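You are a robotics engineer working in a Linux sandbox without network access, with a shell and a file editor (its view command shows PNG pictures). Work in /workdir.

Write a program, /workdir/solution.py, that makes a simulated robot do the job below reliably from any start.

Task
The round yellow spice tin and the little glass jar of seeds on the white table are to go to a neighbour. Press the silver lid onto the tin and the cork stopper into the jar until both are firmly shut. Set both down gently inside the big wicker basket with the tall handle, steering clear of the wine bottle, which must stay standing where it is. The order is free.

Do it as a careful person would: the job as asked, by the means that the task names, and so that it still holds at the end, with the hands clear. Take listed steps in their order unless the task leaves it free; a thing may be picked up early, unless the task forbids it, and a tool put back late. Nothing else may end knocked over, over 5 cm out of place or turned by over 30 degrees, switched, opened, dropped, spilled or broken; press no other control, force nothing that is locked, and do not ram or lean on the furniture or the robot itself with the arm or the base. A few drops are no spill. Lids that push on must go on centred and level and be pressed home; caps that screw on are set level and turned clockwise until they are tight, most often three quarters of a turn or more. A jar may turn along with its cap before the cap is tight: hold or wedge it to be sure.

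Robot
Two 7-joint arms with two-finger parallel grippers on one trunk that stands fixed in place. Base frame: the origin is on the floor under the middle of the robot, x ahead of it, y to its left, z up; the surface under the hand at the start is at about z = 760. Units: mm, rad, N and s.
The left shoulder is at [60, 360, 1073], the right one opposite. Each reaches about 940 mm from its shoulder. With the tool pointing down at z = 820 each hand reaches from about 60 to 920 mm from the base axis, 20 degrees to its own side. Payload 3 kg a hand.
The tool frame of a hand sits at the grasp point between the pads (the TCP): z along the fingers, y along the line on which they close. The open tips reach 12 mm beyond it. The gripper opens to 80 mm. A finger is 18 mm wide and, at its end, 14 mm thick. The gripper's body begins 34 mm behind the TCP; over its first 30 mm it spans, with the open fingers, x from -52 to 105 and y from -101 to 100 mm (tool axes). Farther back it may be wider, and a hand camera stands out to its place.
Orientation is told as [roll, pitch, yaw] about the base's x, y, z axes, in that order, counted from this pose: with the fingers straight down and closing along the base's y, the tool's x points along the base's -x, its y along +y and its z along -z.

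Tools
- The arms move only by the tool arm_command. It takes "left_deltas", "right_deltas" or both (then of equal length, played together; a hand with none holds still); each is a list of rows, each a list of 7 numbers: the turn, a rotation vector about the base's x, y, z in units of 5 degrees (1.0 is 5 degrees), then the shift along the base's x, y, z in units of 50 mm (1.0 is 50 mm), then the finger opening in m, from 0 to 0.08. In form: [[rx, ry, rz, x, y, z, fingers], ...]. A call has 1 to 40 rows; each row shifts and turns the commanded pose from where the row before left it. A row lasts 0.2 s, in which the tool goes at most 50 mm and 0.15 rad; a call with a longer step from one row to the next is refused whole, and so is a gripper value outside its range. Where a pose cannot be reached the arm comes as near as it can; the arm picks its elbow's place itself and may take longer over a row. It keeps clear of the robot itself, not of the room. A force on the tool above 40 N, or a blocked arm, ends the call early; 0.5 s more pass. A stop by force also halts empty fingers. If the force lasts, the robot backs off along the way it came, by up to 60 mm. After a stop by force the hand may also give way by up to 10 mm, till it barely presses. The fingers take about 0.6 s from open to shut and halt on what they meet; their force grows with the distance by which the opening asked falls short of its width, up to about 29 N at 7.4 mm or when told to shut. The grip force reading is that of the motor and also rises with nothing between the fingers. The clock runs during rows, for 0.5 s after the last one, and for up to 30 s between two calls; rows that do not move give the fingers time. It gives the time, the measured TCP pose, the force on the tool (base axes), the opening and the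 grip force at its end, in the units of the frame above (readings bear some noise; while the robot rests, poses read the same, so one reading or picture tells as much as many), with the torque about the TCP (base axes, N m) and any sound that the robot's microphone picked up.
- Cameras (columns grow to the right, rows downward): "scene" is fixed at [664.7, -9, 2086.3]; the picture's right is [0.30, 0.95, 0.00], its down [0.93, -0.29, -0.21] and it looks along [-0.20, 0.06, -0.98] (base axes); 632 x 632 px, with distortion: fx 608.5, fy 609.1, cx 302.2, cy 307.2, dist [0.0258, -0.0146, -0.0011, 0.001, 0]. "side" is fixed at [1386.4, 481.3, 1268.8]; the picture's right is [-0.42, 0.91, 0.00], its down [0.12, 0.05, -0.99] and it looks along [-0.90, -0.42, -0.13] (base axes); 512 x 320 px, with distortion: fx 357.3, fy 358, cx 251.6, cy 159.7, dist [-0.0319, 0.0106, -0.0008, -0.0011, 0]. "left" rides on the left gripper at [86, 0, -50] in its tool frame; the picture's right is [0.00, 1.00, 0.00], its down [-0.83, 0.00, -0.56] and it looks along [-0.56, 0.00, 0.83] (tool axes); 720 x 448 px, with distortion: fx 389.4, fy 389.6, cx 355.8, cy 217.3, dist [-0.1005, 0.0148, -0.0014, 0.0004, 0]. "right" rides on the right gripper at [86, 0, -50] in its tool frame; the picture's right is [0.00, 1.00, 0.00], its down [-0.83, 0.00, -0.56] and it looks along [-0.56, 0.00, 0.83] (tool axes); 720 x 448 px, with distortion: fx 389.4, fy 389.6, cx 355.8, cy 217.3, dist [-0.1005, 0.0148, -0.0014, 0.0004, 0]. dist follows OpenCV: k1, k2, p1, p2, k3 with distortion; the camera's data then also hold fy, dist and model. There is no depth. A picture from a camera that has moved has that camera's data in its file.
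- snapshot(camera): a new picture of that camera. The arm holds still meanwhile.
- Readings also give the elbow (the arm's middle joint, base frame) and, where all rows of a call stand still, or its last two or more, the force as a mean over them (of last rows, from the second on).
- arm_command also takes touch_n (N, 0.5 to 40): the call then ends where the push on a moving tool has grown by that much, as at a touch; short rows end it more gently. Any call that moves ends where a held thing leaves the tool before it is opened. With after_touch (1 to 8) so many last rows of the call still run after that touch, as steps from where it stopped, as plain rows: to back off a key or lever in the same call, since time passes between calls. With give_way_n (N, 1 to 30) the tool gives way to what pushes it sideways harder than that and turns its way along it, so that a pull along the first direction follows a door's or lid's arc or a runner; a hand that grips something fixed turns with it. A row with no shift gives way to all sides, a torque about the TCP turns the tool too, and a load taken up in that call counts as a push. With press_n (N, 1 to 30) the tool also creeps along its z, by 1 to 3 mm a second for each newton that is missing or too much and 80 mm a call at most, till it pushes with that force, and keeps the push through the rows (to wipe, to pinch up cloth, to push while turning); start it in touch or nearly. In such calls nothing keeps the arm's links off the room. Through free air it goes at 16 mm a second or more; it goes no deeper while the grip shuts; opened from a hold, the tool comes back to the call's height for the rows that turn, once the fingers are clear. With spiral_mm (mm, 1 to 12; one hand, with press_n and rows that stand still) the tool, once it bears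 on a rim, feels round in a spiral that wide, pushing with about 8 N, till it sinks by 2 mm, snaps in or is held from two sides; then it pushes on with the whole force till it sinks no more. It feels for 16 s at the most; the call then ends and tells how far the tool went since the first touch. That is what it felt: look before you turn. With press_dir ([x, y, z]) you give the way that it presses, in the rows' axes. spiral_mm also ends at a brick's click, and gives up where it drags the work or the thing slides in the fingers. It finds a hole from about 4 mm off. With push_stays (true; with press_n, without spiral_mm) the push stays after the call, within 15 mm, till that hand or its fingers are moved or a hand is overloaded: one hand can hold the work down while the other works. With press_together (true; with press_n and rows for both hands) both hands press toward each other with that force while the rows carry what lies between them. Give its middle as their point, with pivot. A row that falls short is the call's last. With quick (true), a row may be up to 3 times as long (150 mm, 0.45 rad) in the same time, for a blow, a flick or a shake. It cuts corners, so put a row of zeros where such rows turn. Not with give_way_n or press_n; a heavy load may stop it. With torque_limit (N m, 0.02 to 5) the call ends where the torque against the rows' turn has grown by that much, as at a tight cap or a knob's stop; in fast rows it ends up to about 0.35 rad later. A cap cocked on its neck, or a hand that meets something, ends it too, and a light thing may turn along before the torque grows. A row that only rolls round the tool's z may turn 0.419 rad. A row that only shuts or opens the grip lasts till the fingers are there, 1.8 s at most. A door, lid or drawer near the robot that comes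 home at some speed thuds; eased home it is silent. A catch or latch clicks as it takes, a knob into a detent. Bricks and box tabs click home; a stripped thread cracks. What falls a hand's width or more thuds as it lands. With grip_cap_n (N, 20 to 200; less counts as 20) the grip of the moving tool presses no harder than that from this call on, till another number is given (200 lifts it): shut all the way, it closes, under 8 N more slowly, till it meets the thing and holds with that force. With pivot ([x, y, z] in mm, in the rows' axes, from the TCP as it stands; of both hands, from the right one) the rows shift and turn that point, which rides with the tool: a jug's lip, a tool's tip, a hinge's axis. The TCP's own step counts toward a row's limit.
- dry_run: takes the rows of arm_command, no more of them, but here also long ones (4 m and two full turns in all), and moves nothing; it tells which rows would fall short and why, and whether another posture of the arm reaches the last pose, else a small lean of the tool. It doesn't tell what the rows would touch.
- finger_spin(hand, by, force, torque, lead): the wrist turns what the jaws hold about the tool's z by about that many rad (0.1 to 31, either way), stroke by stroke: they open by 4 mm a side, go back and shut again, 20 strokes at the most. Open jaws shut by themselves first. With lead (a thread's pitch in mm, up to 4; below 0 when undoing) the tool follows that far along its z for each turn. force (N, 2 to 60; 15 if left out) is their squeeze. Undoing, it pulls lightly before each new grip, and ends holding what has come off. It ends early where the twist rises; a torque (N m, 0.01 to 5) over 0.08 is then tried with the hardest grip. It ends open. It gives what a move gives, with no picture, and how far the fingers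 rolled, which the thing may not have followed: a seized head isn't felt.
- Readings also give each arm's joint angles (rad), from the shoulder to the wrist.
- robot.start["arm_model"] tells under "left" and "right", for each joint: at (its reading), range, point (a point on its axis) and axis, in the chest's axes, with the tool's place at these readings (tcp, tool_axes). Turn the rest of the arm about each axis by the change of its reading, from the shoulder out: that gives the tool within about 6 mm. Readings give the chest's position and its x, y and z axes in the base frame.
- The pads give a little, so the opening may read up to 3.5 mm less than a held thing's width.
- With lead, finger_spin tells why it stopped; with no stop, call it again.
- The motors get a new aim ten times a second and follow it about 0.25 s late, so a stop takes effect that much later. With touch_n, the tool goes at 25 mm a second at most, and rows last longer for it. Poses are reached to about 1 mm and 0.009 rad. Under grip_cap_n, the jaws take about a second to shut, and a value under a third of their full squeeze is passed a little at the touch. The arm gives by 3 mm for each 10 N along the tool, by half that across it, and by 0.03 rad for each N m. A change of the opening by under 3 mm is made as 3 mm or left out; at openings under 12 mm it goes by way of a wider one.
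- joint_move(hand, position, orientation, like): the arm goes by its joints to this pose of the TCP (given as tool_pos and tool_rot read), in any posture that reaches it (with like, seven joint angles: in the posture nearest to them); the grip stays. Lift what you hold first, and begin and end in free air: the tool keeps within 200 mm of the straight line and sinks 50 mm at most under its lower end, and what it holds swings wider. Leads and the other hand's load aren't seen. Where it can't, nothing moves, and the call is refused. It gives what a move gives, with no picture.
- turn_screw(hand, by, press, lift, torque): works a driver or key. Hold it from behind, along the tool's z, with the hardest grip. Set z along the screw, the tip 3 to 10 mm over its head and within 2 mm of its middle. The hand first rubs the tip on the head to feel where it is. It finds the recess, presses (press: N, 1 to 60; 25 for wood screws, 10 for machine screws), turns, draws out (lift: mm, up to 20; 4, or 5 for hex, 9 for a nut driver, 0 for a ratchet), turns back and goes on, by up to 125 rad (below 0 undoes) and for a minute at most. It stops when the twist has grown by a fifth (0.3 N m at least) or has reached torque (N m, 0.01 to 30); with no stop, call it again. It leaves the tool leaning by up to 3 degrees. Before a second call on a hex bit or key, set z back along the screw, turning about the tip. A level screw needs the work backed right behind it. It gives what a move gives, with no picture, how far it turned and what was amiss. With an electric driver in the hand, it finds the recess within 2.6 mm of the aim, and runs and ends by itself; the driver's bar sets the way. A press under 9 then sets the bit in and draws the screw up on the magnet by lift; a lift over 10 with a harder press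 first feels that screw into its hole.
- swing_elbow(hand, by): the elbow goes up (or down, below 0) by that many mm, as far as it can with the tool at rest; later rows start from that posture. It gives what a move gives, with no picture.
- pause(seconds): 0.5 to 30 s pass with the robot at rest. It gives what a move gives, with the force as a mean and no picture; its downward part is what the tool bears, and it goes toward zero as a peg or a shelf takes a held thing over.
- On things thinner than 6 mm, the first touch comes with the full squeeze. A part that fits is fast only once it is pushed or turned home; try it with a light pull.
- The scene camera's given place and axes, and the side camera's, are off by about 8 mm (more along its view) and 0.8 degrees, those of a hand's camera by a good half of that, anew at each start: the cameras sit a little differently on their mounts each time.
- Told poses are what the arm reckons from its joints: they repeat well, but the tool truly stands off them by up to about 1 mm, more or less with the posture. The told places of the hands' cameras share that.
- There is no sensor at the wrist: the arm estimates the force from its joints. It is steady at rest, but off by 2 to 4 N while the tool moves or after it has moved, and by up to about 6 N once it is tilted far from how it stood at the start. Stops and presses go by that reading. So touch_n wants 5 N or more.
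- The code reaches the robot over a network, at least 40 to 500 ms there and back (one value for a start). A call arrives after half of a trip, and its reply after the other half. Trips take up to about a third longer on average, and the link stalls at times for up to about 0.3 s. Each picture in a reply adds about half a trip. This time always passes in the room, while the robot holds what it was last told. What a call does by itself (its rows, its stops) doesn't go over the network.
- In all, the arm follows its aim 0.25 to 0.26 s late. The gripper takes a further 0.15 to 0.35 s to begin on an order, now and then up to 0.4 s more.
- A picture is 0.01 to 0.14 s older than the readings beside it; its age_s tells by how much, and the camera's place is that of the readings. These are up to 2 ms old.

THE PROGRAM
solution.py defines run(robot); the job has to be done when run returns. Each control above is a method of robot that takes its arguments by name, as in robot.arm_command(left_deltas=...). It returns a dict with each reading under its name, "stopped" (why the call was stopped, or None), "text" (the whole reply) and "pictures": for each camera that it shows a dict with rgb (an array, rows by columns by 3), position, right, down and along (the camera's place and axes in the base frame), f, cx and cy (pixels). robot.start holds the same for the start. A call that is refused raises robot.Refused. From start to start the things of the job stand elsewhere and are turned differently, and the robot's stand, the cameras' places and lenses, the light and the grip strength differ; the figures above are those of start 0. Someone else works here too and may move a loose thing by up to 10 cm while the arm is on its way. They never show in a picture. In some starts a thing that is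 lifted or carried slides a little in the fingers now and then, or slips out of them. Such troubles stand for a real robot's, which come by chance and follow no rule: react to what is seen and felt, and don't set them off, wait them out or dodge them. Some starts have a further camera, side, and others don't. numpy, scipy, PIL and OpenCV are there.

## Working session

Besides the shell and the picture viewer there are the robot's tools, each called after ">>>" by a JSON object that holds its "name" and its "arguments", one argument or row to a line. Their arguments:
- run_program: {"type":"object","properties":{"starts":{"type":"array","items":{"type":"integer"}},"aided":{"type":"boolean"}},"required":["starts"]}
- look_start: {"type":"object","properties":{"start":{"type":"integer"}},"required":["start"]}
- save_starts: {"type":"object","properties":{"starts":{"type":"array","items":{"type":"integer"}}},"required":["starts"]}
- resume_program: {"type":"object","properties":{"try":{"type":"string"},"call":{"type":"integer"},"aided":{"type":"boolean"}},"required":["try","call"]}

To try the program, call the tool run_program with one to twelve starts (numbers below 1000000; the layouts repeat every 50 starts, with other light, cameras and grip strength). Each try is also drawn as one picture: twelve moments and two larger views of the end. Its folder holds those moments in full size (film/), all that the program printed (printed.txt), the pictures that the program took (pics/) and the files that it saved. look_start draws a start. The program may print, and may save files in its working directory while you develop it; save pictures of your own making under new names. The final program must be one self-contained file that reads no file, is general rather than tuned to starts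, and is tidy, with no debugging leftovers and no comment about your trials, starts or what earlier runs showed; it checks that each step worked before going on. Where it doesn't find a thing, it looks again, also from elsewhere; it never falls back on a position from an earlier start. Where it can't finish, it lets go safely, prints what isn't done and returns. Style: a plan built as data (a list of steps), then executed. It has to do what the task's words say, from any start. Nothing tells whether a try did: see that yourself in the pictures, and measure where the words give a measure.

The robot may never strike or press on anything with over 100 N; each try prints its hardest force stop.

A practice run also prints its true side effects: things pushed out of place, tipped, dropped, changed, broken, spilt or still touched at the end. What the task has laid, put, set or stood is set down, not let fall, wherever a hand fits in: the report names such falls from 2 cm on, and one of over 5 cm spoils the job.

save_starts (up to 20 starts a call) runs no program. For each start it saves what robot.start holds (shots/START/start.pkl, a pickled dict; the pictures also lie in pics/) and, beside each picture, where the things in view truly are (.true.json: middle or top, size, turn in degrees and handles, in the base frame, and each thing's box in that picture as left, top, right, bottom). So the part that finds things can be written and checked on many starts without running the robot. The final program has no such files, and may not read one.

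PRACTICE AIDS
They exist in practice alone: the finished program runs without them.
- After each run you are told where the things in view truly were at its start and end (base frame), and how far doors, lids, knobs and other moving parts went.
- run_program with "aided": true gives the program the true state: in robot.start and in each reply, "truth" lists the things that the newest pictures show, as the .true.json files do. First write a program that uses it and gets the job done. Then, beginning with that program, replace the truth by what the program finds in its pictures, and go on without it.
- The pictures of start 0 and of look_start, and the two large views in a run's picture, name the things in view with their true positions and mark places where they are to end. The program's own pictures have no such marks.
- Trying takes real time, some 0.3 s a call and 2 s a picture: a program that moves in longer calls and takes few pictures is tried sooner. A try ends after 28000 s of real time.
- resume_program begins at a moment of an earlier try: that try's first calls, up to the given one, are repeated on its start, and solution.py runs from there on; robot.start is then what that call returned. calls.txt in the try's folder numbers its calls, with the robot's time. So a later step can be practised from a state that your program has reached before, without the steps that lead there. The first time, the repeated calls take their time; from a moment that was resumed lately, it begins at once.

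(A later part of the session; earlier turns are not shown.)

```bash
cd /workdir && grep -B6 -A62 'has left the' runs/019_start14/trace.txt | cut -c1-175 | grep -v JOINTS
```

```text
     LOOK 28 right want []  jar 0.78[0.1 -0.4 -0.5] cpu 0.1
     t139.8 r [728.0, -359.2, 817.6, 4.89, 0.06] F [0.6, -0.5, -1.2] w 40.9 27.9 load jar [-1.7 -0.2 14.5] tilt 0  
     t141.2 r [730.0, -360.4, 881.6, 4.89, 0.06] F [0.1, 0.1, -1.1] w 40.9 28.0 load jar [-1.4 -0.  14.5] tilt 1  
   > line_up 
     t142.7 r [670.0, -268.5, 953.9, 5.02, 0.05] F [-0.2, 0.7, 1.3] w 30.7 0.1 load jar [  5.8 -30.1 173.4] tilt 90 thud stopped in row 5 (right hand): the held thing left the
     t144.2 r [670.2, -268.7, 953.6, 5.02, 0.05] F [0.0, 0.5, 1.2] w 0.0 22.2 load jar [  5.7 -29.9 173.2] tilt 90  
 !! set the jar down in the basket: the jar has left the fingers
 > stow jar
   > locate jar
     t147.2 r [664.1, -235.2, 1051.9, 4.88, 0.3] F [1.0, -1.0, -0.1] w 0.0 22.3   
     LOOK 29 right want ['jar']  jar 0.91[1.1  0.2 -0.9]AX[-0.8  0.6  0. ]/90 cpu 0.9
     t151.9 r [612.8, -260.0, 994.5, 6.29, 0.3] F [0.4, 0.9, 1.1] w 0.0 21.6   
     LOOK 30 right want ['jar']  jar 0.92[0.9  0.2 -0.9]AX[-0.8  0.6  0. ]/90 cpu 1.0
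   > roll_over jar
     > pick right jar 0.0
       t154.6 r [612.8, -260.6, 994.2, 6.29, 0.3] F [0.1, 1.1, 1.0] w 66.0 0.0   
       t157.0 r [625.9, -254.0, 866.4, 5.68, 0.0] F [1.3, 0.8, 2.1] w 66.0 0.0   
       LOOK 31 right want ['jar']  jar 0.93[1.1 -0.2 -0.9]AX[-0.8  0.6  0. ]/90 cpu 0.1
       t158.4 r [625.2, -255.7, 825.1, 5.67, -0.0] F [0.1, 0.5, 1.4] w 66.0 0.0   
       LOOK 32 right want ['jar']  jar 0.97[1.2 -0.3 -0.9]AX[-0.8  0.6  0. ]/90 cpu 0.1
       t160.9 r [625.4, -255.6, 781.0, 5.68, -0.0] F [0.0, 0.5, -0.4] w 66.0 0.1   
       t162.6 r [625.4, -255.8, 780.7, 5.68, -0.0] F [0.0, 0.5, -0.7] w 40.3 28.1   
       LOOK 33 right want []  cpu 0.1
       t164.0 r [625.5, -255.8, 800.7, 5.68, -0.0] F [0.8, 0.1, -1.6] w 40.3 27.5 load jar [-14.9   0.4  -0.3] tilt 90  
       t165.4 r [625.1, -255.8, 866.1, 5.68, 0.01] F [1.9, 0.9, -1.1] w 40.3 28.4 load jar [-14.5   0.    0. ] tilt 89  
     > set_down right 0.0 
       t169.4 r [680.2, -269.5, 860.7, 6.98, -0.01] F [1.2, 1.1, 3.0] w 40.3 27.7 load jar [-15.1  -0.2  -0.2] tilt 90  
       > put right 
         t170.6 r [679.7, -270.3, 810.9, 6.98, -0.0] F [1.5, -0.6, 0.3] w 40.3 27.8 load jar [-14.6  -0.1  -0. ] tilt 90  
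         t174.8 r [680.1, -270.2, 780.7, 6.99, 0.01] F [1.7, -2.4, 0.8] w 40.3 28.1 load jar [-15.7   0.1  -0.4] tilt 90  stopped in row 18 (right hand): the force on the tool
         t176.0 r [680.4, -269.9, 780.6, 6.99, 0.0] F [1.8, -1.2, 1.0] w 40.3 27.6 load jar [-15.2   0.   -0.4] tilt 90  stopped in row 3 (right hand): the force on the tool c
         t177.0 r [679.6, -270.4, 780.6, 6.99, 0.0] F [2.5, -0.7, 0.8] w 57.1 0.1   
         t178.8 r [680.0, -270.0, 861.0, 6.98, 0.0] F [2.4, 2.0, -1.5] w 57.1 0.0   
   > locate jar
     t182.6 r [661.7, -285.5, 1042.6, 6.98, 0.3] F [2.3, 0.5, 2.3] w 57.1 0.0   
     LOOK 34 right want ['jar']  tin 0.80[-1.   2.2  0. ] jar 0.91[-0.4  0.1 -0.9]AX[-0.7 -0.7  0. ]/90 cpu 1.0
     t187.3 r [672.1, -253.1, 994.0, 5.59, 0.3] F [-1.1, 0.2, 2.0] w 57.1 0.0   
     LOOK 35 right want ['jar']  jar 0.95[0.1 -0.3 -0.9]AX[-0.8 -0.7  0. ]/90 cpu 1.0
   > roll_over jar
     > pick right jar -0.55
       t189.6 r [672.1, -253.2, 994.4, 5.59, 0.3] F [-0.8, 0.1, 1.6] w 66.0 0.0   
       t193.2 r [681.8, -272.7, 866.4, 7.0, -0.54] F [1.7, -1.0, -0.6] w 66.0 0.1   
       LOOK 36 right want ['jar']  jar 0.96[0.5 -0.  -0.9]AX[-0.8 -0.7  0. ]/90 cpu 0.1
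       t194.6 r [682.4, -272.8, 824.8, 7.0, -0.55] F [-0.2, 0.6, 0.9] w 66.0 0.1   
       LOOK 37 right want ['jar']  jar 0.91[0.6  0.2 -0.9]AX[-0.8 -0.7  0. ]/90 cpu 0.1
       t197.2 r [681.6, -271.0, 780.5, 7.0, -0.55] F [-0.4, -0.3, 0.3] w 66.0 0.1   
       t198.8 r [681.6, -271.0, 780.5, 7.0, -0.55] F [-0.3, -0.2, 0.2] w 41.2 27.2   
       LOOK 38 right want []  jar 0.75[3.2  2.8 -1.2]AX[-0.7 -0.7  0. ]/90 cpu 0.1
       t200.2 r [681.0, -271.3, 801.1, 6.99, -0.55] F [-1.6, -0.1, -1.3] w 41.2 27.9 load jar [-12.2  -0.1   7.6] tilt 90  
       t201.6 r [681.8, -272.4, 865.6, 7.0, -0.55] F [0.2, -1.6, -3.2] w 41.2 27.9 load jar [-12.6  -0.3   7.3] tilt 90  
     > set_down right 1.0 
       t206.4 r [645.5, -303.3, 878.6, 5.59, 1.01] F [4.3, 1.2, -0.5] w 41.2 28.1 load jar [-12.4   0.5   7.6] tilt 1  
       > put right 
         t207.6 r [645.0, -305.6, 826.7, 5.58, 1.0] F [1.6, 1.2, 1.8] w 41.2 27.9 load jar [-12.9   0.4   7.1] tilt 1  
         t211.8 r [645.0, -306.0, 797.2, 5.58, 1.0] F [0.8, 0.1, 3.3] w 41.2 28.2 load jar [-12.3   0.7   7.1] tilt 1  stopped in row 18 (right hand): the force on the tool ch
         t212.9 r [644.9, -306.1, 797.1, 5.59, 1.0] F [1.2, -0.1, 2.6] w 41.2 27.7 load jar [-12.3   0.7   7. ] tilt 1  stopped in row 3 (right hand): the force on the tool ch
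         t214.1 r [644.9, -306.1, 797.1, 5.59, 1.0] F [1.0, -0.2, 2.9] w 57.4 0.1   
         t215.9 r [644.2, -304.5, 877.7, 5.58, 1.0] F [0.3, -0.9, 0.2] w 57.4 0.0   
   LOOK 39 scene want ['basket']  bottle 0.74[0.6 -0.1  0. ] basket 0.87[0.3 0.2 0. ]0.3 tin 0.64[-0.9  1.9  0. ] jar 0.86[-1.   1.   0.5] cpu 0.2
   > plan_berth jar
   BERTH right 19.9 [[528.71, -70.18, 1060.0, 4.0, 0.07], [544.98, 42.37, 810.0, 4.0, 0.07]]
   > pick right jar 0.07
     t220.0 r [644.2, -304.4, 877.6, 5.59, 1.0] F [0.2, -0.9, 0.5] w 66.3 0.1   
     t228.5 r [645.2, -306.6, 882.7, 3.84, 0.08] F [-0.5, -0.9, 1.4] w 66.3 0.1   
     LOOK 40 right want ['jar']  jar 0.96[-0.4  0.3  0.5] cpu 0.1
     t229.8 r [645.0, -305.6, 841.0, 3.83, 0.07] F [1.9, 0.9, 2.0] w 66.3 0.1   
     LOOK 41 right want ['jar']  jar 0.92[-0.4  0.3  0.5] cpu 0.1
```

```bash
cd /workdir && ls && wc -l src/*.py && cat build.sh && ls runs 2>/dev/null | tail -20
```

```text
__pycache__
build.sh
data.py
dev.py
ed.py
ev.py
ex1.py
ex2.py
ex3.py
ex4.py
ex5.py
fake.py
fake_eyes.py
ff.sh
lib0.py
lk.py
mont.py
old
ov1.py
ov2.py
ov3.py
pics
pm.py
runs
shots
solution.py
src
start0
t_b3.py
t_b4.py
t_be.py
t_be2.py
t_bk.py
t_bk2.py
t_bs.py
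t_col.py
t_e2.py
t_e3.py
t_e4.py
t_ey.py
t_f1.py
t_f2.py
t_fit.py
t_gh.py
t_gs.py
t_ik.py
t_j.py
t_m.py
t_pl.py
t_sh.py
t_st.py
t_wk.py
tab.py
trace.txt
v
weak.py
  103 src/00_head.py
   99 src/10_world.py
  134 src/20_kin.py
  335 src/30_arm.py
  201 src/40_view.py
  180 src/50_eyes.py
  417 src/60_job.py
  186 src/aided_job.py
   73 src/harness.py
 1728 total
#!/bin/sh
cd /workdir/src && cat 00_head.py 10_world.py 20_kin.py 30_arm.py 40_view.py 50_eyes.py 60_job.py "$@" > ../solution.py && python -m py_compile ../solution.py
016_start3
016_start4
016_start5
016_start6
016_start7
016_start8
016_start9
018_start8
019_start13
019_start14
019_start15
019_start16
019_start17
019_start18
019_start19
019_start20
019_start21
019_start22
019_start23
019_start24
```

```bash
cd /workdir && cat src/00_head.py src/10_world.py
```

```text
"""Shut the spice tin and the seed jar and set both down in the tall-handled basket.

Lengths are in mm, angles in rad, forces in N; places are in the robot's base frame.
A hand's pose is (x, y, z, yaw, tilt), the tilt being about the line on which the fingers close.
A tone is (lightness, redness, yellowness) on a log scale, counted from the white of the table.
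"""
import copy
import itertools
from dataclasses import dataclass

import cv2
import numpy as np
from scipy import ndimage
from scipy.spatial.transform import Rotation

TABLE = 760.0
SAFE_HEIGHT = TABLE + 470  # from here up a hand and its load are clear of handle and bottle
UP = np.array([0.0, 0.0, 1.0])
FINGERS_DOWN = np.diag([-1.0, 1.0, -1.0])
CAMERA_PLACE = np.array([86.0, 0.0, -50.0])
CAMERA_ALONG = np.array([-0.56, 0.0, 0.83])
YAWS = np.radians(np.arange(0, 360, 20))


@dataclass(frozen=True)
class Thing:
    """Something on the table, with the range of its tone."""
    name: str
    radius: float
    height: float
    least_tone: tuple = ()
    most_tone: tuple = ()


TIN = Thing("tin", 24.0, 44.0, (-1.3, 0.09, 0.25), (0.0, 0.22, 0.9))
JAR = Thing("jar", 21.0, 45.0, (-1.3, 0.06, 0.18), (0.0, 0.14, 0.38))
LID = Thing("lid", 25.0, 12.0, (-1.1, -0.1, -0.1), (0.3, 0.06, 0.1))
CORK = Thing("cork", 16.0, 13.0, (-1.3, 0.18, 0.26), (-0.1, 0.26, 0.37))
BOTTLE = Thing("bottle", 37.0, 302.0, (-2.5, -0.12, -0.08), (-0.9, 0.06, 0.14))
BASKET = Thing("basket", 200.0, 160.0)
PIECES = (TIN, JAR, LID, CORK)
THINGS = (*PIECES, BOTTLE, BASKET)
CAP_OF = {TIN: LID, JAR: CORK}

BOTTLE_SHOULDER, BOTTLE_NECK = 225.0, 16.0
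BASKET_FOOT, BASKET_RIM = np.array([156.0, 121.0]), np.array([193.0, 153.0])  # half axes of the wall
BASKET_FLOOR, RIM_RADIUS = 13.0, 8.0
HANDLE_ROOT, HANDLE_ARCH, HANDLE_RADIUS = 130.0, np.array([160.0, 220.0]), 9.5

CAP_GRIP, POT_GRIP = 16.0, 37.0  # how high above its foot a piece is taken
APPROACH, RELEASE = 24.0, 15.0  # how much wider than a piece the fingers open to take it and to let it go
SAG = 22.0  # how far a pot can slide down and still be in the fingers


class Trouble(Exception):
    """A step did not go as it should."""


class NoWay(Trouble):
    """An arm finds no clear way to where it is wanted."""


def unit(v):
    return v / np.linalg.norm(v, axis=-1, keepdims=True)


def turn(rotvec):
    return Rotation.from_rotvec(rotvec).as_matrix()


def wrap(angle):
    return (angle + np.pi) % (2 * np.pi) - np.pi


def heading(v):
    return np.arctan2(v[1], v[0])


def spot(xy, height):
    """The point at a height over a place on the table."""
    return np.array([xy[0], xy[1], TABLE + height])


def grid(xs, ys, z=0.0):
    return np.stack(np.meshgrid(xs, ys, z), -1)[:, :, 0]


def axes_of(pose):
    """The tool's axes for one pose or many."""
    return Rotation.from_euler("ZY", np.asarray(pose)[..., 3:5]).as_matrix() @ FINGERS_DOWN


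def raised(pose, by):
    return np.asarray(pose) + [0, 0, by, 0, 0]


def tilted(poses, tilt):
    return np.c_[poses[:, :4], np.full(len(poses), tilt)]


def travel(shift):
    """The length of a change of pose, turns counted in."""
    return np.linalg.norm(shift * [1, 1, 1, 150, 250], axis=-1)


# ---------------------------------------------------------------- what stands on the table

def oval_distance(x, y, a, b):
    """Signed distance from an ellipse with the half axes a and b."""
    level = np.sqrt((x / a) ** 2 + (y / b) ** 2)
    slope = np.sqrt((x / a ** 2) ** 2 + (y / b ** 2) ** 2) + 1e-9
    return np.where(level > 0.2, level * (level - 1) / slope, -0.8 * np.minimum(a, b))


def post_distance(points, xy, radius, top):
    """Distance from an upright cylinder that ends at the height top."""
    aside = np.sqrt((points[..., 0] - xy[0]) ** 2 + (points[..., 1] - xy[1]) ** 2) - radius
    above = points[..., 2] - top
    return np.sqrt(np.maximum(aside, 0) ** 2 + np.maximum(above, 0) ** 2) + np.minimum(np.maximum(aside, above), 0)


def basket_distance(u, v, z):
    """Distance from the basket's wall and handle, for points given along, across and above it."""
    share = np.clip(z / BASKET.height, 0, 1)
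    a, b = (foot + (rim - foot) * share for foot, rim in zip(BASKET_FOOT, BASKET_RIM))
    wall = np.sqrt(oval_distance(u, v, a, b) ** 2 + np.maximum(z - BASKET.height, 0) ** 2) - RIM_RADIUS + 3 * (1 - share)
    arch = oval_distance(v, np.maximum(z - HANDLE_ROOT, 0), *HANDLE_ARCH)
    handle = np.sqrt(u ** 2 + arch ** 2 + np.minimum(z - HANDLE_ROOT, 0) ** 2) - HANDLE_RADIUS
    return np.minimum(wall, handle)


def lathe(*rings):
    """Points on a convex body of (radius or half axes, height) rings."""
    round_ = np.linspace(0, 2 * np.pi, 48, endpoint=False)
    circle = np.c_[np.cos(round_), np.sin(round_)]
    return np.vstack([np.c_[circle * radius, np.full(48, height)] for radius, height in rings])


def drum(radius, height, bevel):
    return lathe((radius - bevel, 0), (radius, bevel), (radius, height - bevel), (radius - bevel, height))


# What the cameras see of each thing, as convex parts.
SHAPES = {TIN: [drum(23.2, 43.5, 1)], JAR: [drum(20.1, 45, 1.2)], LID: [drum(24.3, 11, 0.8)], CORK: [drum(15.4, 13.3, 1.9)],
          BOTTLE: [lathe((36, 0), (36, 185), (28, 210), (15, 228)), lathe((14.5, 225), (14.5, BOTTLE.height))],
          BASKET: [lathe((BASKET_FOOT + 1, 0), (BASKET_RIM + 10, BASKET.height - 1))]}


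class World:
    """Where things are, as last seen or set down."""

    def __init__(self):
        self.foot = {}  # thing -> the middle of its underside
        self.frame = dict.fromkeys(THINGS, np.eye(3))  # thing -> its axes, z leading from there to its top
        self.shut = set()
        self.tumbled = set()  # pieces that may have come to rest any way up

    def parts(self, thing):
        return (thing, CAP_OF[thing]) if thing in self.shut else (thing,)

    def height(self, thing):
        return sum(part.height for part in self.parts(thing))

    def shape(self, thing):
        return [cloud + UP * thing.height * i for i, part in enumerate(self.parts(thing)) for cloud in SHAPES[part]]

    def middle(self, thing):
        return self.foot[thing] + self.frame[thing][:, 2] * self.height(thing) / 2

    def upright(self, thing):
        return self.frame[thing][2, 2] > 0.9

    def lying(self, thing):
        return abs(self.frame[thing][2, 2]) < 0.9

    def rest(self, thing, xy, frame, floor=0.0):
        """Where the foot of a thing is when it rests in that frame with its middle over a place."""
        points = (np.vstack(self.shape(thing)) - UP * self.height(thing) / 2) @ frame.T
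        return spot(xy, floor - points[:, 2].min()) - frame[:, 2] * self.height(thing) / 2

    def from_basket(self, points):
        """The points' coordinates along, across and above the basket."""
        return np.moveaxis((points - self.foot[BASKET]) @ self.frame[BASKET], -1, 0)

    def in_basket(self, points, margin=0.0):
        return BASKET in self.foot and oval_distance(*self.from_basket(points)[:2], *BASKET_FOOT) < margin

    def distance(self, points, skip=()):
        """How far the points are from everything but the pieces to skip."""
        near = basket_distance(*self.from_basket(points)) if BASKET in self.foot else np.full(points.shape[:-1], 999.0)
        if BOTTLE in self.foot:
            for radius, height in ((BOTTLE.radius, BOTTLE_SHOULDER), (BOTTLE_NECK, BOTTLE.height)):
                near = np.minimum(near, post_distance(points, self.foot[BOTTLE], radius, TABLE + height))
        low = points[..., 2] < TABLE + 170
        lows = points[low]
        for piece in PIECES:
            if piece in self.foot and piece not in skip:
                half, middle = self.height(piece) / 2, self.middle(piece)
                radius, top = (np.hypot(piece.radius, half), piece.radius) if self.lying(piece) else (piece.radius, half)
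                credit = 6.0 if self.in_basket(middle) else 10.0  # pieces are known more closely than the basket
                near[low] = np.minimum(near[low], post_distance(lows, middle, radius + 1, middle[2] + top) + credit)
        return near
```

```bash
cd /workdir && cat src/20_kin.py src/30_arm.py
```

```text
# ---------------------------------------------------------------- arm model

def ball_row(a, b, radius, step):
    """Balls (x, y, z, radius) strung from a to b."""
    count = int(np.ceil(np.linalg.norm(np.subtract(b, a)) / step)) + 1
    return [[*p, radius] for p in np.linspace(a, b, count)]


def hand_balls():
    """Palm, camera and flange as balls in the tool frame."""
    balls = []
    for x, z, radius in ((-9, -46, 12), (9, -46, 12), (0, -64, 22), (0, -84, 24)):
        balls += ball_row((x, radius - 103, z), (x, 103 - radius, z), radius, 1.1 * radius)
    for y in (-7, 7):
        balls += [[x, y, z, 12] for x, z in ((-41, -60), (-41, -80), (84, -50), (95, -57), (86, -66))]
    balls += ball_row((30, 0, -90), (70, 0, -68), 11, 14)
    balls += ball_row((0, 0, -112), (0, 0, -150), 46, 19)
    balls += ball_row((0, -50, -106), (0, -93, -106), 12, 15)
    balls += ball_row((0, 45, -126), (0, 66, -126), 28, 21)
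    return np.array(balls)


def finger_balls(opening):
    balls = []
    for side in (-1, 1):
        y = side * opening / 2
        balls += [[x, y + side * 7, z, 7] for x in (-3, 3) for z in (5, -5)]
        balls += [[0, y + side * 13, -17, 11], [0, y + side * 16, -28, 11]]
    return np.array(balls)


def piece_balls(radius, bottom, top):
    """Balls round an upright piece that reaches from one height to another."""
    return np.array([[(radius - 6) * np.cos(a), (radius - 6) * np.sin(a), z, 7.5]
                     for a in np.arange(8) * np.pi / 4 for z in np.linspace(bottom + 5, top - 5, 3)])


NO_BALLS = np.zeros((0, 4))
HAND_BALLS = hand_balls()
# Wrist and forearm: x runs outward along the link, y along the wrist's bending axis.
WRIST_BALLS = np.array(ball_row((88, 0, 45), (88, 0, -36), 46, 21) + [[44, 0, 0, 50], [0, -5, 0, 50], [0, 19, 0, 49]])
FOREARM_BALLS = np.array(ball_row((0, -30, 0), (0, -81, 0), 52, 18) + ball_row((-45, -90, 0), (-165, -76, 0), 40, 25)
                         + ball_row((-215, -15, 0), (-384, 0, 0), 62, 45) + [[-384, 0, 82, 70]])


class Kinematics:
    """One arm's chain; all methods take a batch of joint vectors."""

    EASY_LOW = np.array([-2.3, -9, -1.7, 0.55, -9, -9, -9])
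    EASY_HIGH = np.array([2.3, 9, 1.7, 2.86, 9, 9, 9])

    def __init__(self, model, chest, chest_axes, mirrored):
        self.flip = np.array([1.0, -1.0 if mirrored else 1.0, 1.0])
        to_base = np.array(chest_axes).T
        self.zero = np.array(model["at"])
        self.low, self.high = np.array(model["range"]).T
        self.points = np.array(model["point"]) @ to_base.T + chest
        self.axes = unit(np.array(model["axis"]) @ to_base.T)
        self.tcp = to_base @ model["tcp"] + chest
        self.tool = to_base @ np.array(model["tool_axes"]).T
        wrist, bend = self.points[5], self.axes[5]
        along = self.axes[4] * np.sign(self.axes[4] @ (wrist - self.points[3]))
        out = unit(self.points[6] - wrist - self.tool[:, 2] * (self.tool[:, 2] @ (self.points[6] - wrist)))
        normal = np.cross(along, bend)
        normal *= np.sign(normal @ (self.points[3] - wrist))
        self.forearm = wrist + FOREARM_BALLS[:, :3] * self.flip @ np.array([along, bend, normal])
        self.wrist = wrist + WRIST_BALLS[:, :3] * self.flip @ np.array([out, bend, self.tool[:, 2]])
        self.shoulder = self.points[0, :2]
        self.skew = np.array([np.cross(np.eye(3), a) for a in self.axes])

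    def chain(self, q):
        """The motion (rotation, shift) of every link away from the model's posture."""
        rot, shift, links = np.eye(3)[None], np.zeros((1, 3)), []
        for i, k in enumerate(self.skew):
            a = (q[:, i] - self.zero[i])[:, None, None]
            own = np.eye(3) + np.sin(a) * k + (1 - np.cos(a)) * (k @ k)
            shift = shift + (rot @ (self.points[i] - own @ self.points[i])[..., None])[..., 0]
            rot = rot @ own
            links.append((rot, shift))
        return links

    def balls(self, q, tool_balls):
        """Centres and radii of the balls that cover forearm, wrist and the given tool parts."""
        links = self.chain(q)
        parts = ((4, self.forearm), (5, self.wrist), (6, self.tcp + tool_balls[:, :3] * self.flip @ self.tool.T))
        centres = [p @ links[i][0].transpose(0, 2, 1) + links[i][1][:, None] for i, p in parts]
        return np.concatenate(centres, 1), np.r_[FOREARM_BALLS[:, 3], WRIST_BALLS[:, 3], tool_balls[:, 3]]

    def follow(self, q, poses, rounds=2, lean=None):
        """Least-motion joints for the poses (with that lean of the elbow), and by how much (mm) they miss them."""
        wanted = axes_of(poses)
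        for done in range(rounds + 1):
            links = self.chain(q)
            rot, shift = links[-1]
            tcp = rot @ self.tcp + shift
            twist = Rotation.from_matrix(wanted @ (rot @ self.tool).transpose(0, 2, 1)).as_rotvec()
            miss = np.c_[poses[:, :3] - tcp, 300 * twist]
            if done == rounds:
                return q, np.linalg.norm(miss, axis=1)
            axes = np.stack([r @ a for (r, _), a in zip(links, self.axes)], 1)
            points = np.stack([r @ p + s for (r, s), p in zip(links, self.points)], 1)
            jac = np.concatenate([np.cross(axes, tcp[:, None] - points), 300 * axes], 2)
            if lean is not None:
                leaning = np.cross(axes, axes[:, 3:4])[..., 2:] * (np.arange(7) < 3)[:, None]
                jac, miss = np.concatenate([jac, 300 * leaning], 2), np.c_[miss, 300 * (lean - axes[:, 3, 2])]
            square = jac.transpose(0, 2, 1) @ jac + 100 * np.eye(miss.shape[1])
            step = (jac @ np.linalg.solve(square, miss[..., None]))[..., 0]
            step /= np.maximum(1, np.abs(step).max(1, keepdims=True) / 0.4)
            q = np.clip(q + step, self.low, self.high)

    def bearing(self, places):
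        return np.arctan2(places[..., 1] - self.shoulder[1], places[..., 0] - self.shoulder[0])

    def at_ease(self, place):
        """The place in the same direction from the shoulder at an easy reach."""
        away = place[:2] - self.shoulder
        return self.shoulder + unit(away) * np.clip(np.linalg.norm(away), 430, 500)

    def posture(self, poses, lean):
        """Joints for the poses with the elbow up, leaning as asked."""
        bearing = self.bearing(poses)
        q = np.tile([0.0, 0.3, 0.0, 1.8, 0.0, 1.0, 0.0], (len(poses), 1))
        q[:, 0] = -self.flip[1] * bearing
        q[:, 6] = wrap(self.flip[1] * (poses[:, 3] - bearing) + np.pi / 4) - np.pi / 4
        return self.follow(q, poses, 8, lean)[0]

    def slack(self, q):
        """How far the joints are from the ends of the range in which the arm moves as modelled."""
        return np.minimum(q - np.maximum(self.low, self.EASY_LOW), np.minimum(self.high, self.EASY_HIGH) - q).min(1)

    def elbow_lean(self, q):
        """The sine of the angle by which the plane of the arm leans from the vertical."""
        rot, _ = self.chain(q)[2]
        return (rot @ self.axes[3])[:, 2]


# ---------------------------------------------------------------- moving an arm

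class Arm:
    """One arm: tries ways out on its model, then drives the best one."""

    LEAST_ROOM = 8.0
    PARK = {"left": (300.0, 680.0, 1280.0, 0.0, 0.0), "right": (300.0, -640.0, 1280.0, 0.0, 0.0)}

    def __init__(self, robot, side, world):
        self.robot, self.side, self.world = robot, side, world
        start = robot.start
        self.model = Kinematics(start["arm_model"][side], np.array(start["chest position"]), start["chest axes"],
                                mirrored=side == "right")
        self.opening, self.pose = 80.0, np.zeros(5)
        self.retreat = []  # the poses that lead out of a tight place
        self.load = None  # the piece in the fingers
        self.load_foot, self.load_frame = np.zeros(3), np.eye(3)  # how it sits, in the tool frame
        self.load_pixel = None  # where the hand's camera saw it when it was taken
        self.load_tilt = 0.0  # the tilt at which it was taken
        self.note(start)

    def note(self, reply):
        """Take over the readings of a reply."""
        self.joints = np.array(reply[self.side + "_joint angles"])
        self.width, self.squeeze = reply[self.side + "_grip_width"], reply[self.side + "_grasp_force"]
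        self.axes = Rotation.from_euler("xyz", reply[self.side + "_tool_rot"]).as_matrix() @ FINGERS_DOWN
        yaw = self.pose[3] + wrap(np.arctan2(-self.axes[0, 1], self.axes[1, 1]) - self.pose[3])
        self.pose = np.r_[reply[self.side + "_tool_pos"], yaw, np.arctan2(self.axes[2, 0], -self.axes[2, 2])]

    def in_tool(self, point):
        return (point - self.pose[:3]) @ self.axes

    def load_place(self):
        return self.pose[:3] + self.axes @ self.load_foot, self.axes @ self.load_frame

    def balls(self):
        """Balls round the hand and its load, in the tool frame."""
        load = NO_BALLS
        if self.load:
            sag = SAG if self.load in CAP_OF and self.world.upright(self.load) else 0.0
            load = piece_balls(self.load.radius, -sag, self.world.height(self.load))
            load[:, :3] = self.load_foot + load[:, :3] @ self.load_frame.T
        return np.vstack([HAND_BALLS, finger_balls(self.width), load])

    def finger_blocks(self):
        """Convex bodies round the fingers, for leaving them out of the hand's pictures."""
        profiles = ((10, ((-1, 13), (15, 13), (-1, -10), (18, -10))), (12, ((4, -8), (20, -8), (4, -34), (30, -34))))
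        blocks = [[[x, side * (self.width / 2 + y), z] for x in (-half, half) for y, z in corners]
                  for side in (-1, 1) for half, corners in profiles]
        return self.pose[:3] + np.array(blocks) @ self.axes.T

    def bulk(self):
        """Convex bodies round the whole arm, for leaving it out of other pictures."""
        centres, radii = self.model.balls(self.joints[None], self.balls())
        upper_arm = ball_row(self.model.points[1], centres[0, len(FOREARM_BALLS) - 1], 85, 60)
        ball = lathe((0.6, -0.8), (1, -0.2), (1, 0.2), (0.6, 0.8))[::4]
        return [row[:3] + (row[3] + 8) * ball for row in np.vstack([np.c_[centres[0], radii], upper_arm])]

    # -- planning

    def trace(self, joints, ways, hand, skip=(), hanging=NO_BALLS):
        """Follow ways (rows of poses) on the model: the room on each leg, the strain on the arm, its last joints."""
        rooms, slack, missed = [], np.inf, 0.0
        for start, end in zip(ways.swapaxes(0, 1), ways.swapaxes(0, 1)[1:]):
            room = np.inf
            for share in np.linspace(0, 1, int(travel(end - start).max() / 32) + 2)[bool(rooms):]:
                poses = start + share * (end - start)
                joints, miss = self.model.follow(joints, poses)
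                slack, missed = np.minimum(slack, self.model.slack(joints)), np.maximum(missed, miss)
                centres, radii = self.model.balls(joints, hand)
                room = np.minimum(room, (centres[..., 2] - radii)[:, radii > 11].min(1) - TABLE + 10)
                centres = np.concatenate([centres, poses[:, None, :3] + hanging[:, :3]], 1)
                room = np.minimum(room, (self.world.distance(centres, skip) - np.r_[radii, hanging[:, 3]]).min(1))
            rooms.append(room)
        strain = np.exp(-slack / 0.15) + 10 * np.maximum(missed - 3, 0) + 1000 * np.maximum(0.05 - slack, 0)
        return np.array(rooms).T, strain, joints

    @staticmethod
    def awkwardness(rooms, strain):
        return 12 * np.exp(-np.maximum(rooms, -20) / 14).sum(1) + 6 * strain

    @staticmethod
    def winding(joints, wrist):
        """The cost of ending with a twisted upper arm, or with the last joint far from where it is wanted next."""
        return 2 * joints[:, 2] ** 2 + (0 if wrist is None else 2.5 * np.abs(joints[:, 6] - wrist))

    def unease(self, poses, piece):
        """How awkward it is to handle a piece at each pose with the elbow up; infinite where it will not do."""
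        hand = np.vstack([HAND_BALLS, finger_balls(2 * piece.radius + APPROACH)])
        rooms, strain, _ = self.trace(self.model.posture(poses, 0.0), np.stack([poses, raised(poses, 60)], 1), hand, [piece])
        return np.where((rooms[:, 0] > self.LEAST_ROOM + 3) & (strain < 0.6), self.awkwardness(rooms, strain), np.inf)

    def can_follow(self, way, skip):
        """Whether the arm, in its present posture, keeps clear of everything along a way that begins here."""
        way = way + [0, 0, 0, self.pose[3] + wrap(way[0, 3] - self.pose[3]) - way[0, 3], 0]
        rooms, strain, _ = self.trace(self.joints[None], way[None], self.balls(), skip)
        return rooms.min() >= self.LEAST_ROOM - 2 and strain < 5 and self.reaches(way)

    def reaches(self, way):
        reply = self.robot.dry_run(**{self.side + "_deltas": self.rows(way, 400, 0.5)[:40]})
        return "fall short" not in reply["text"]

    def ways_to(self, tails):
        """Ways from here to each tail (a row of poses): level or sloping, straight or bent, and either way round."""
        here, ways = self.pose, []
        for tail in tails:
            near = wrap(tail[0][3] - here[3])
            for swing in {near, near - 2 * np.pi * np.sign(near)} if abs(near) > 1 else {near}:
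                goal = np.array(tail) + [0, 0, 0, here[3] + swing - tail[0][3], 0]
                first, last = here[2], goal[0, 2]
                low, mean, high = max(first, last), (first + last) / 2, max(first, last, TABLE + 440)
                profiles = (low, low + 120, high, (first + 50, mean + 50, last + 50), (first, mean + 25, last + 50),
                            (first + 50, high, high), (high, high, last + 50))
                for heights, eased in itertools.product(profiles, (False, True)):
                    over = np.array([here, (here + goal[0]) / 2, goal[0]])
                    over[:, 2] = heights
                    if eased:
                        over[1, :2] = self.model.at_ease(over[1])
                    ways.append(np.vstack([here, over, goal]))
        return np.array(ways)

    def choose(self, tails, skip=(), least_room=LEAST_ROOM, wrist=None, must=False):
        """The best way to one of the tails, leaving the last joint near wrist; None if none is good, unless it must go."""
        ways, hand = self.ways_to(tails), self.balls()
        rooms, strain, joints = self.trace(np.tile(self.joints, (len(ways), 1)), ways, hand, skip)
        cost = travel(np.diff(ways, axis=1)).sum(1) / 200 + self.awkwardness(rooms, strain) + self.winding(joints, wrist)
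        room_now, strain_now, _ = self.trace(self.joints[None], np.array([[self.pose, self.pose]]), hand, skip)
        clear = ((rooms[:, 1:].min(1) >= min(least_room, max(room_now.min() - 2, 5)))
                 & (rooms[:, 0] >= min(self.LEAST_ROOM, room_now.min() - 2)) & (rooms[:, -1] >= least_room))
        good = clear & (strain < strain_now + 2)
        for best in np.flatnonzero(good)[np.argsort(cost[good])][:12]:
            if self.reaches(ways[best][1:]):
                return ways[best][1:]
        return ways[np.lexsort((cost, ~clear))[0]][1:] if must else None

    def entry(self, tails, skip, wrist):
        """The high pose and the posture from which one of the tails is best reached, found by tracing them backward."""
        ways, leans = [], []
        for tail, eased, lean in itertools.product(tails, (False, True), (-0.5, -0.25, 0.0, 0.25, 0.5)):
            head = tail[0]
            top = np.r_[self.model.at_ease(head) if eased else head[:2], max(SAFE_HEIGHT, head[2]), head[3:]]
            ways.append([*tail[::-1], raised(head, 50), top])
            leans.append(lean)
        ways, leans = np.array(ways), np.array(leans)
        rooms, strain, joints = self.trace(self.model.posture(ways[:, 0], leans), ways, self.balls(), skip)
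        best = (self.awkwardness(rooms, strain) + self.winding(joints, wrist) + 4 * leans ** 2).argmin()
        if strain[best] > 2 or rooms[best].min() < self.LEAST_ROOM:
            raise NoWay(f"the {self.side} arm does not reach its goal")
        return ways[best, -1], joints[best]

    def go(self, tails, skip=(), least_room=LEAST_ROOM, wrist=None):
        """Drive to the first pose of the best tail and return that tail."""
        self.back_out()
        way, count = self.choose(tails, skip, least_room, wrist), len(tails[0])
        if way is None:
            self.swing_to(*self.entry(tails, skip, wrist))
            way = self.choose(tails, skip, least_room, wrist)
        if way is None:
            raise NoWay(f"the {self.side} arm finds no clear way")
        self.move(way[:len(way) - count + 1], step=30 if self.load else 42)
        return way[len(way) - count:]

    # -- driving

    def rows(self, way, step, twist=0.14):
        """Command rows that lead from the measured pose through the poses of a way."""
        rows, pose, axes = [], self.pose, self.axes
        way = np.atleast_2d(way)
        for end in way + [0, 0, 0, 2 * np.pi * np.round((pose[3] - way[0, 3]) / (2 * np.pi)), 0]:
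            shift = end - pose
            count = int(np.ceil(max(np.linalg.norm(shift[:3]) / step, np.linalg.norm(shift[3:]) / twist)))
            for between in np.linspace(pose, end, count + 1)[1:]:
                swing = Rotation.from_matrix(axes_of(between) @ axes.T).as_rotvec()
                rows.append([*np.degrees(swing) / 5, *shift[:3] / count / 50, self.opening / 1000])
                axes = axes_of(between)
            pose = end
        return np.array(rows or [self.still()]).tolist()

    def still(self):
        return [0, 0, 0, 0, 0, 0, self.opening / 1000]

    def send(self, rows, **stops):
        reply = self.robot.arm_command(**{self.side + "_deltas": rows}, **stops)
        self.note(reply)
        self.check_load()
        return reply

    def check_load(self):
        """Raise if the piece has left the fingers; a grip that has gone slack is shut again to make sure."""
        if self.load and self.squeeze < 15:
            self.note(self.robot.arm_command(**{self.side + "_deltas": [self.still()] * 5}))
        if self.load and self.width < CORK.radius:
            piece, self.load = self.load, None
            self.world.foot[piece] = spot(self.pose, 0)
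            self.world.tumbled.add(piece)
            raise Trouble(f"the {piece.name} has left the fingers")

    def move(self, way, step=20, **stops):
        """Follow a way through free air."""
        rows = self.rows(way, step)
        for first in range(0, len(rows), 40):
            stopped = self.send(rows[first:first + 40], **stops)["stopped"]
            if stopped:
                raise Trouble(stopped)
        if np.linalg.norm(self.pose[:3] - np.atleast_2d(way)[-1, :3]) > 20:
            raise Trouble(f"the {self.side} hand fell short of its goal")

    def back_out(self):
        """Leave a tight place by the way that led into it."""
        way = [pose for pose in self.retreat if pose[2] > self.pose[2] + 10]
        if way:
            self.move(way)
        self.retreat = []

    def joint_move(self, pose, joints):
        self.note(self.robot.joint_move(hand=self.side, position=pose[:3].tolist(), like=joints.tolist(),
                                        orientation=[0.0, float(pose[4]), float(wrap(pose[3]))]))
        self.check_load()

    def swing_to(self, pose, joints=None):
        """Rise above everything and go by the joints to a high pose, in that posture or with the elbow up."""
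        self.back_out()
        if self.pose[2] < SAFE_HEIGHT - 10:
            places = np.linspace(self.pose[:2], self.model.at_ease(self.pose), 3)
            tops = [[np.r_[xy, SAFE_HEIGHT, self.pose[3] + swing, self.pose[4]]] for xy in places for swing in (-0.6, 0, 0.6)]
            self.move(self.choose(tops, must=True), 36)
        self.joint_move(pose, self.model.posture(pose[None], 0.0)[0] if joints is None else joints)

    def take_posture(self, joints):
        """Swing the elbow toward the given joints while the tool stays where it is."""
        hops, pose = int(np.abs(joints - self.joints).max() / 0.6 + 0.93), self.pose.copy()
        stops = self.model.follow(np.linspace(self.joints, joints, hops + 1), np.tile(pose, (hops + 1, 1)), 6)[0]
        for start, end in zip(stops, stops[1:]):
            centres, radii = self.model.balls(np.linspace(start, end, 6), self.balls())
            if (self.world.distance(centres) - radii).min() < self.LEAST_ROOM:
                break
            self.joint_move(pose, end)

    def park(self):
        goal = np.array(self.PARK[self.side])
        if np.linalg.norm(self.pose[:3] - goal[:3]) > 30:
            self.swing_to(goal)

    def fingers(self, opening):
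        self.opening = opening
        self.send([self.still()])

    def feel_down(self, lowest):
        """Lower the hand toward a pose till it bears on something, twice at the same height."""
        touched = np.inf
        for _ in range(8):
            if self.send(self.rows(lowest, 2.0)[:40], touch_n=5.0)["stopped"]:
                if touched - self.pose[2] < 2:
                    return
                touched = self.pose[2]
        raise Trouble(f"the {self.side} hand felt no support where it should")

    def press_till_snap(self):
        """Press straight down, harder each time, and tell whether a snap was heard."""
        return any("snap" in str(self.send([self.still()] * 7, press_n=force, press_dir=[0, 0, -1]).get("heard"))
                   for force in (18, 24, 29))


# ---------------------------------------------------------------- ways into the basket

@dataclass
class Berth:
    """A place on the basket's floor with the way down to it."""
    arm: Arm
    way: np.ndarray  # poses, from above the rim down to the floor
    joints: np.ndarray  # the posture in which to begin
    room: float


class BerthSearch:
    """Breeds ways into the basket that keep the whole arm clear of rim and handle.

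    A candidate is a place on the floor (along and across the basket), the hand's yaw and tilt, the elbow's lean
    and the slopes and bend of the way out. Its kind tells which half of the basket it leaves by
    and which side of the hand faces the handle. With grips (poses), the way ends at one of those instead.
    """

    LOW = np.array([-70, -70, -1.1, 0.0, -0.6, -0.3, -0.6, -60, -60])
    HIGH = np.array([110, 70, 1.1, 0.45, 0.6, 1.0, 0.6, 60, 60])
    RISES = np.array([250.0, 130.0, 45.0, 0.0])

    def __init__(self, arm, pot, inward=0.0, grips=None):
        self.arm, self.pot, self.inward, self.grips = arm, pot, inward, grips
        self.hand = np.vstack([HAND_BALLS, finger_balls(2 * pot.radius + RELEASE)])
        self.hanging = piece_balls(pot.radius, -POT_GRIP - SAG, arm.world.height(pot) - POT_GRIP)

    def ways(self, genes, kinds):
        along, across, yaw, tilt, _, out, aside, bend_out, bend_aside = genes.T
        world = self.arm.world
        facing, flipped = heading(world.frame[BASKET][:, 0]) + np.pi * (kinds % 2), kinds // 2
        place = world.foot[BASKET][:2] @ [1, 1j] + (along + 1j * across) * np.exp(1j * facing)
        ends = np.c_[place.real, place.imag, np.full(len(genes), TABLE + BASKET_FLOOR + POT_GRIP),
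                     facing + yaw + np.pi * flipped, tilt * (1 - 2 * flipped)]
        if self.grips is not None:
            ends[:, :4] = self.grips[np.cos(ends[:, 3:4] - self.grips[:, 3]).argmax(1), :4]
        drift, forward = (out + 1j * aside) * np.exp(1j * facing), np.exp(1j * ends[:, 3])
        back = forward * (drift / forward).real  # the fingers leave the pot without a side step
        steps = np.stack([drift, drift, back, 0 * drift], 1) * self.RISES
        steps[:, 0] += (bend_out + 1j * bend_aside) * np.exp(1j * facing)
        return ends[:, None] + np.stack(np.broadcast_arrays(steps.real, steps.imag, self.RISES, 0.0, 0.0), 2)

    def rate(self, genes, kinds, strict):
        """Scores, rooms, ways and first postures; if strict, they must hold with the elbow a little off as well."""
        arm, ways, lean = self.arm, self.ways(genes, kinds), genes[:, 4]
        last = arm.model.posture(ways[:, -1], lean)
        rooms, strain, joints = arm.trace(last, ways[:, ::-1], self.hand, [self.pot], self.hanging)
        for off in (-0.06, 0.06) if strict else ():
            start = joints + off * np.array([1, 0, -1, 0, 0, 0, 0])
            rooms_down, strain_down, _ = arm.trace(start, ways, self.hand, [self.pot], self.hanging)
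            rooms, strain = np.minimum(rooms, rooms_down[:, ::-1]), np.maximum(strain, strain_down)
        room = -4 * np.logaddexp.reduce(-rooms / 4, axis=1) + 3 - 8 * strain
        twist = (last - joints)[:, 2]  # a twisting upper arm is hard to foresee
        return room - 6 * lean ** 2 - 8 * twist ** 2 - self.inward * genes[:, 0], room, ways, joints

    def best(self, chance):
        genes, kinds = chance.uniform(self.LOW, self.HIGH, (1200, 9)), chance.integers(0, 4, 1200)
        genes[:, 5] = 0.2 + genes[:, 3] + chance.normal(0, 0.15, 1200)
        genes[:, 6:] *= 0.4
        for age, spread in enumerate(np.geomspace(0.14, 0.02, 10)):
            order = np.argsort(-self.rate(genes, kinds, strict=age in (3, 7))[0])
            kept = np.sort(np.concatenate([np.flatnonzero(kinds[order] == kind)[:6] for kind in range(4)]))
            parents = order[np.r_[kept, kept[np.minimum(chance.exponential(9, 260).astype(int), len(kept) - 1)]]]
            genes, kinds = genes[parents], kinds[parents]
            genes[len(kept):] += chance.normal(0, spread, (260, 9)) * (self.HIGH - self.LOW)
            genes = np.clip(genes, self.LOW, self.HIGH)
        score, room, ways, joints = self.rate(genes, kinds, strict=True)
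        best = score.argmax()
        return Berth(self.arm, ways[best], joints[best], room[best])
```

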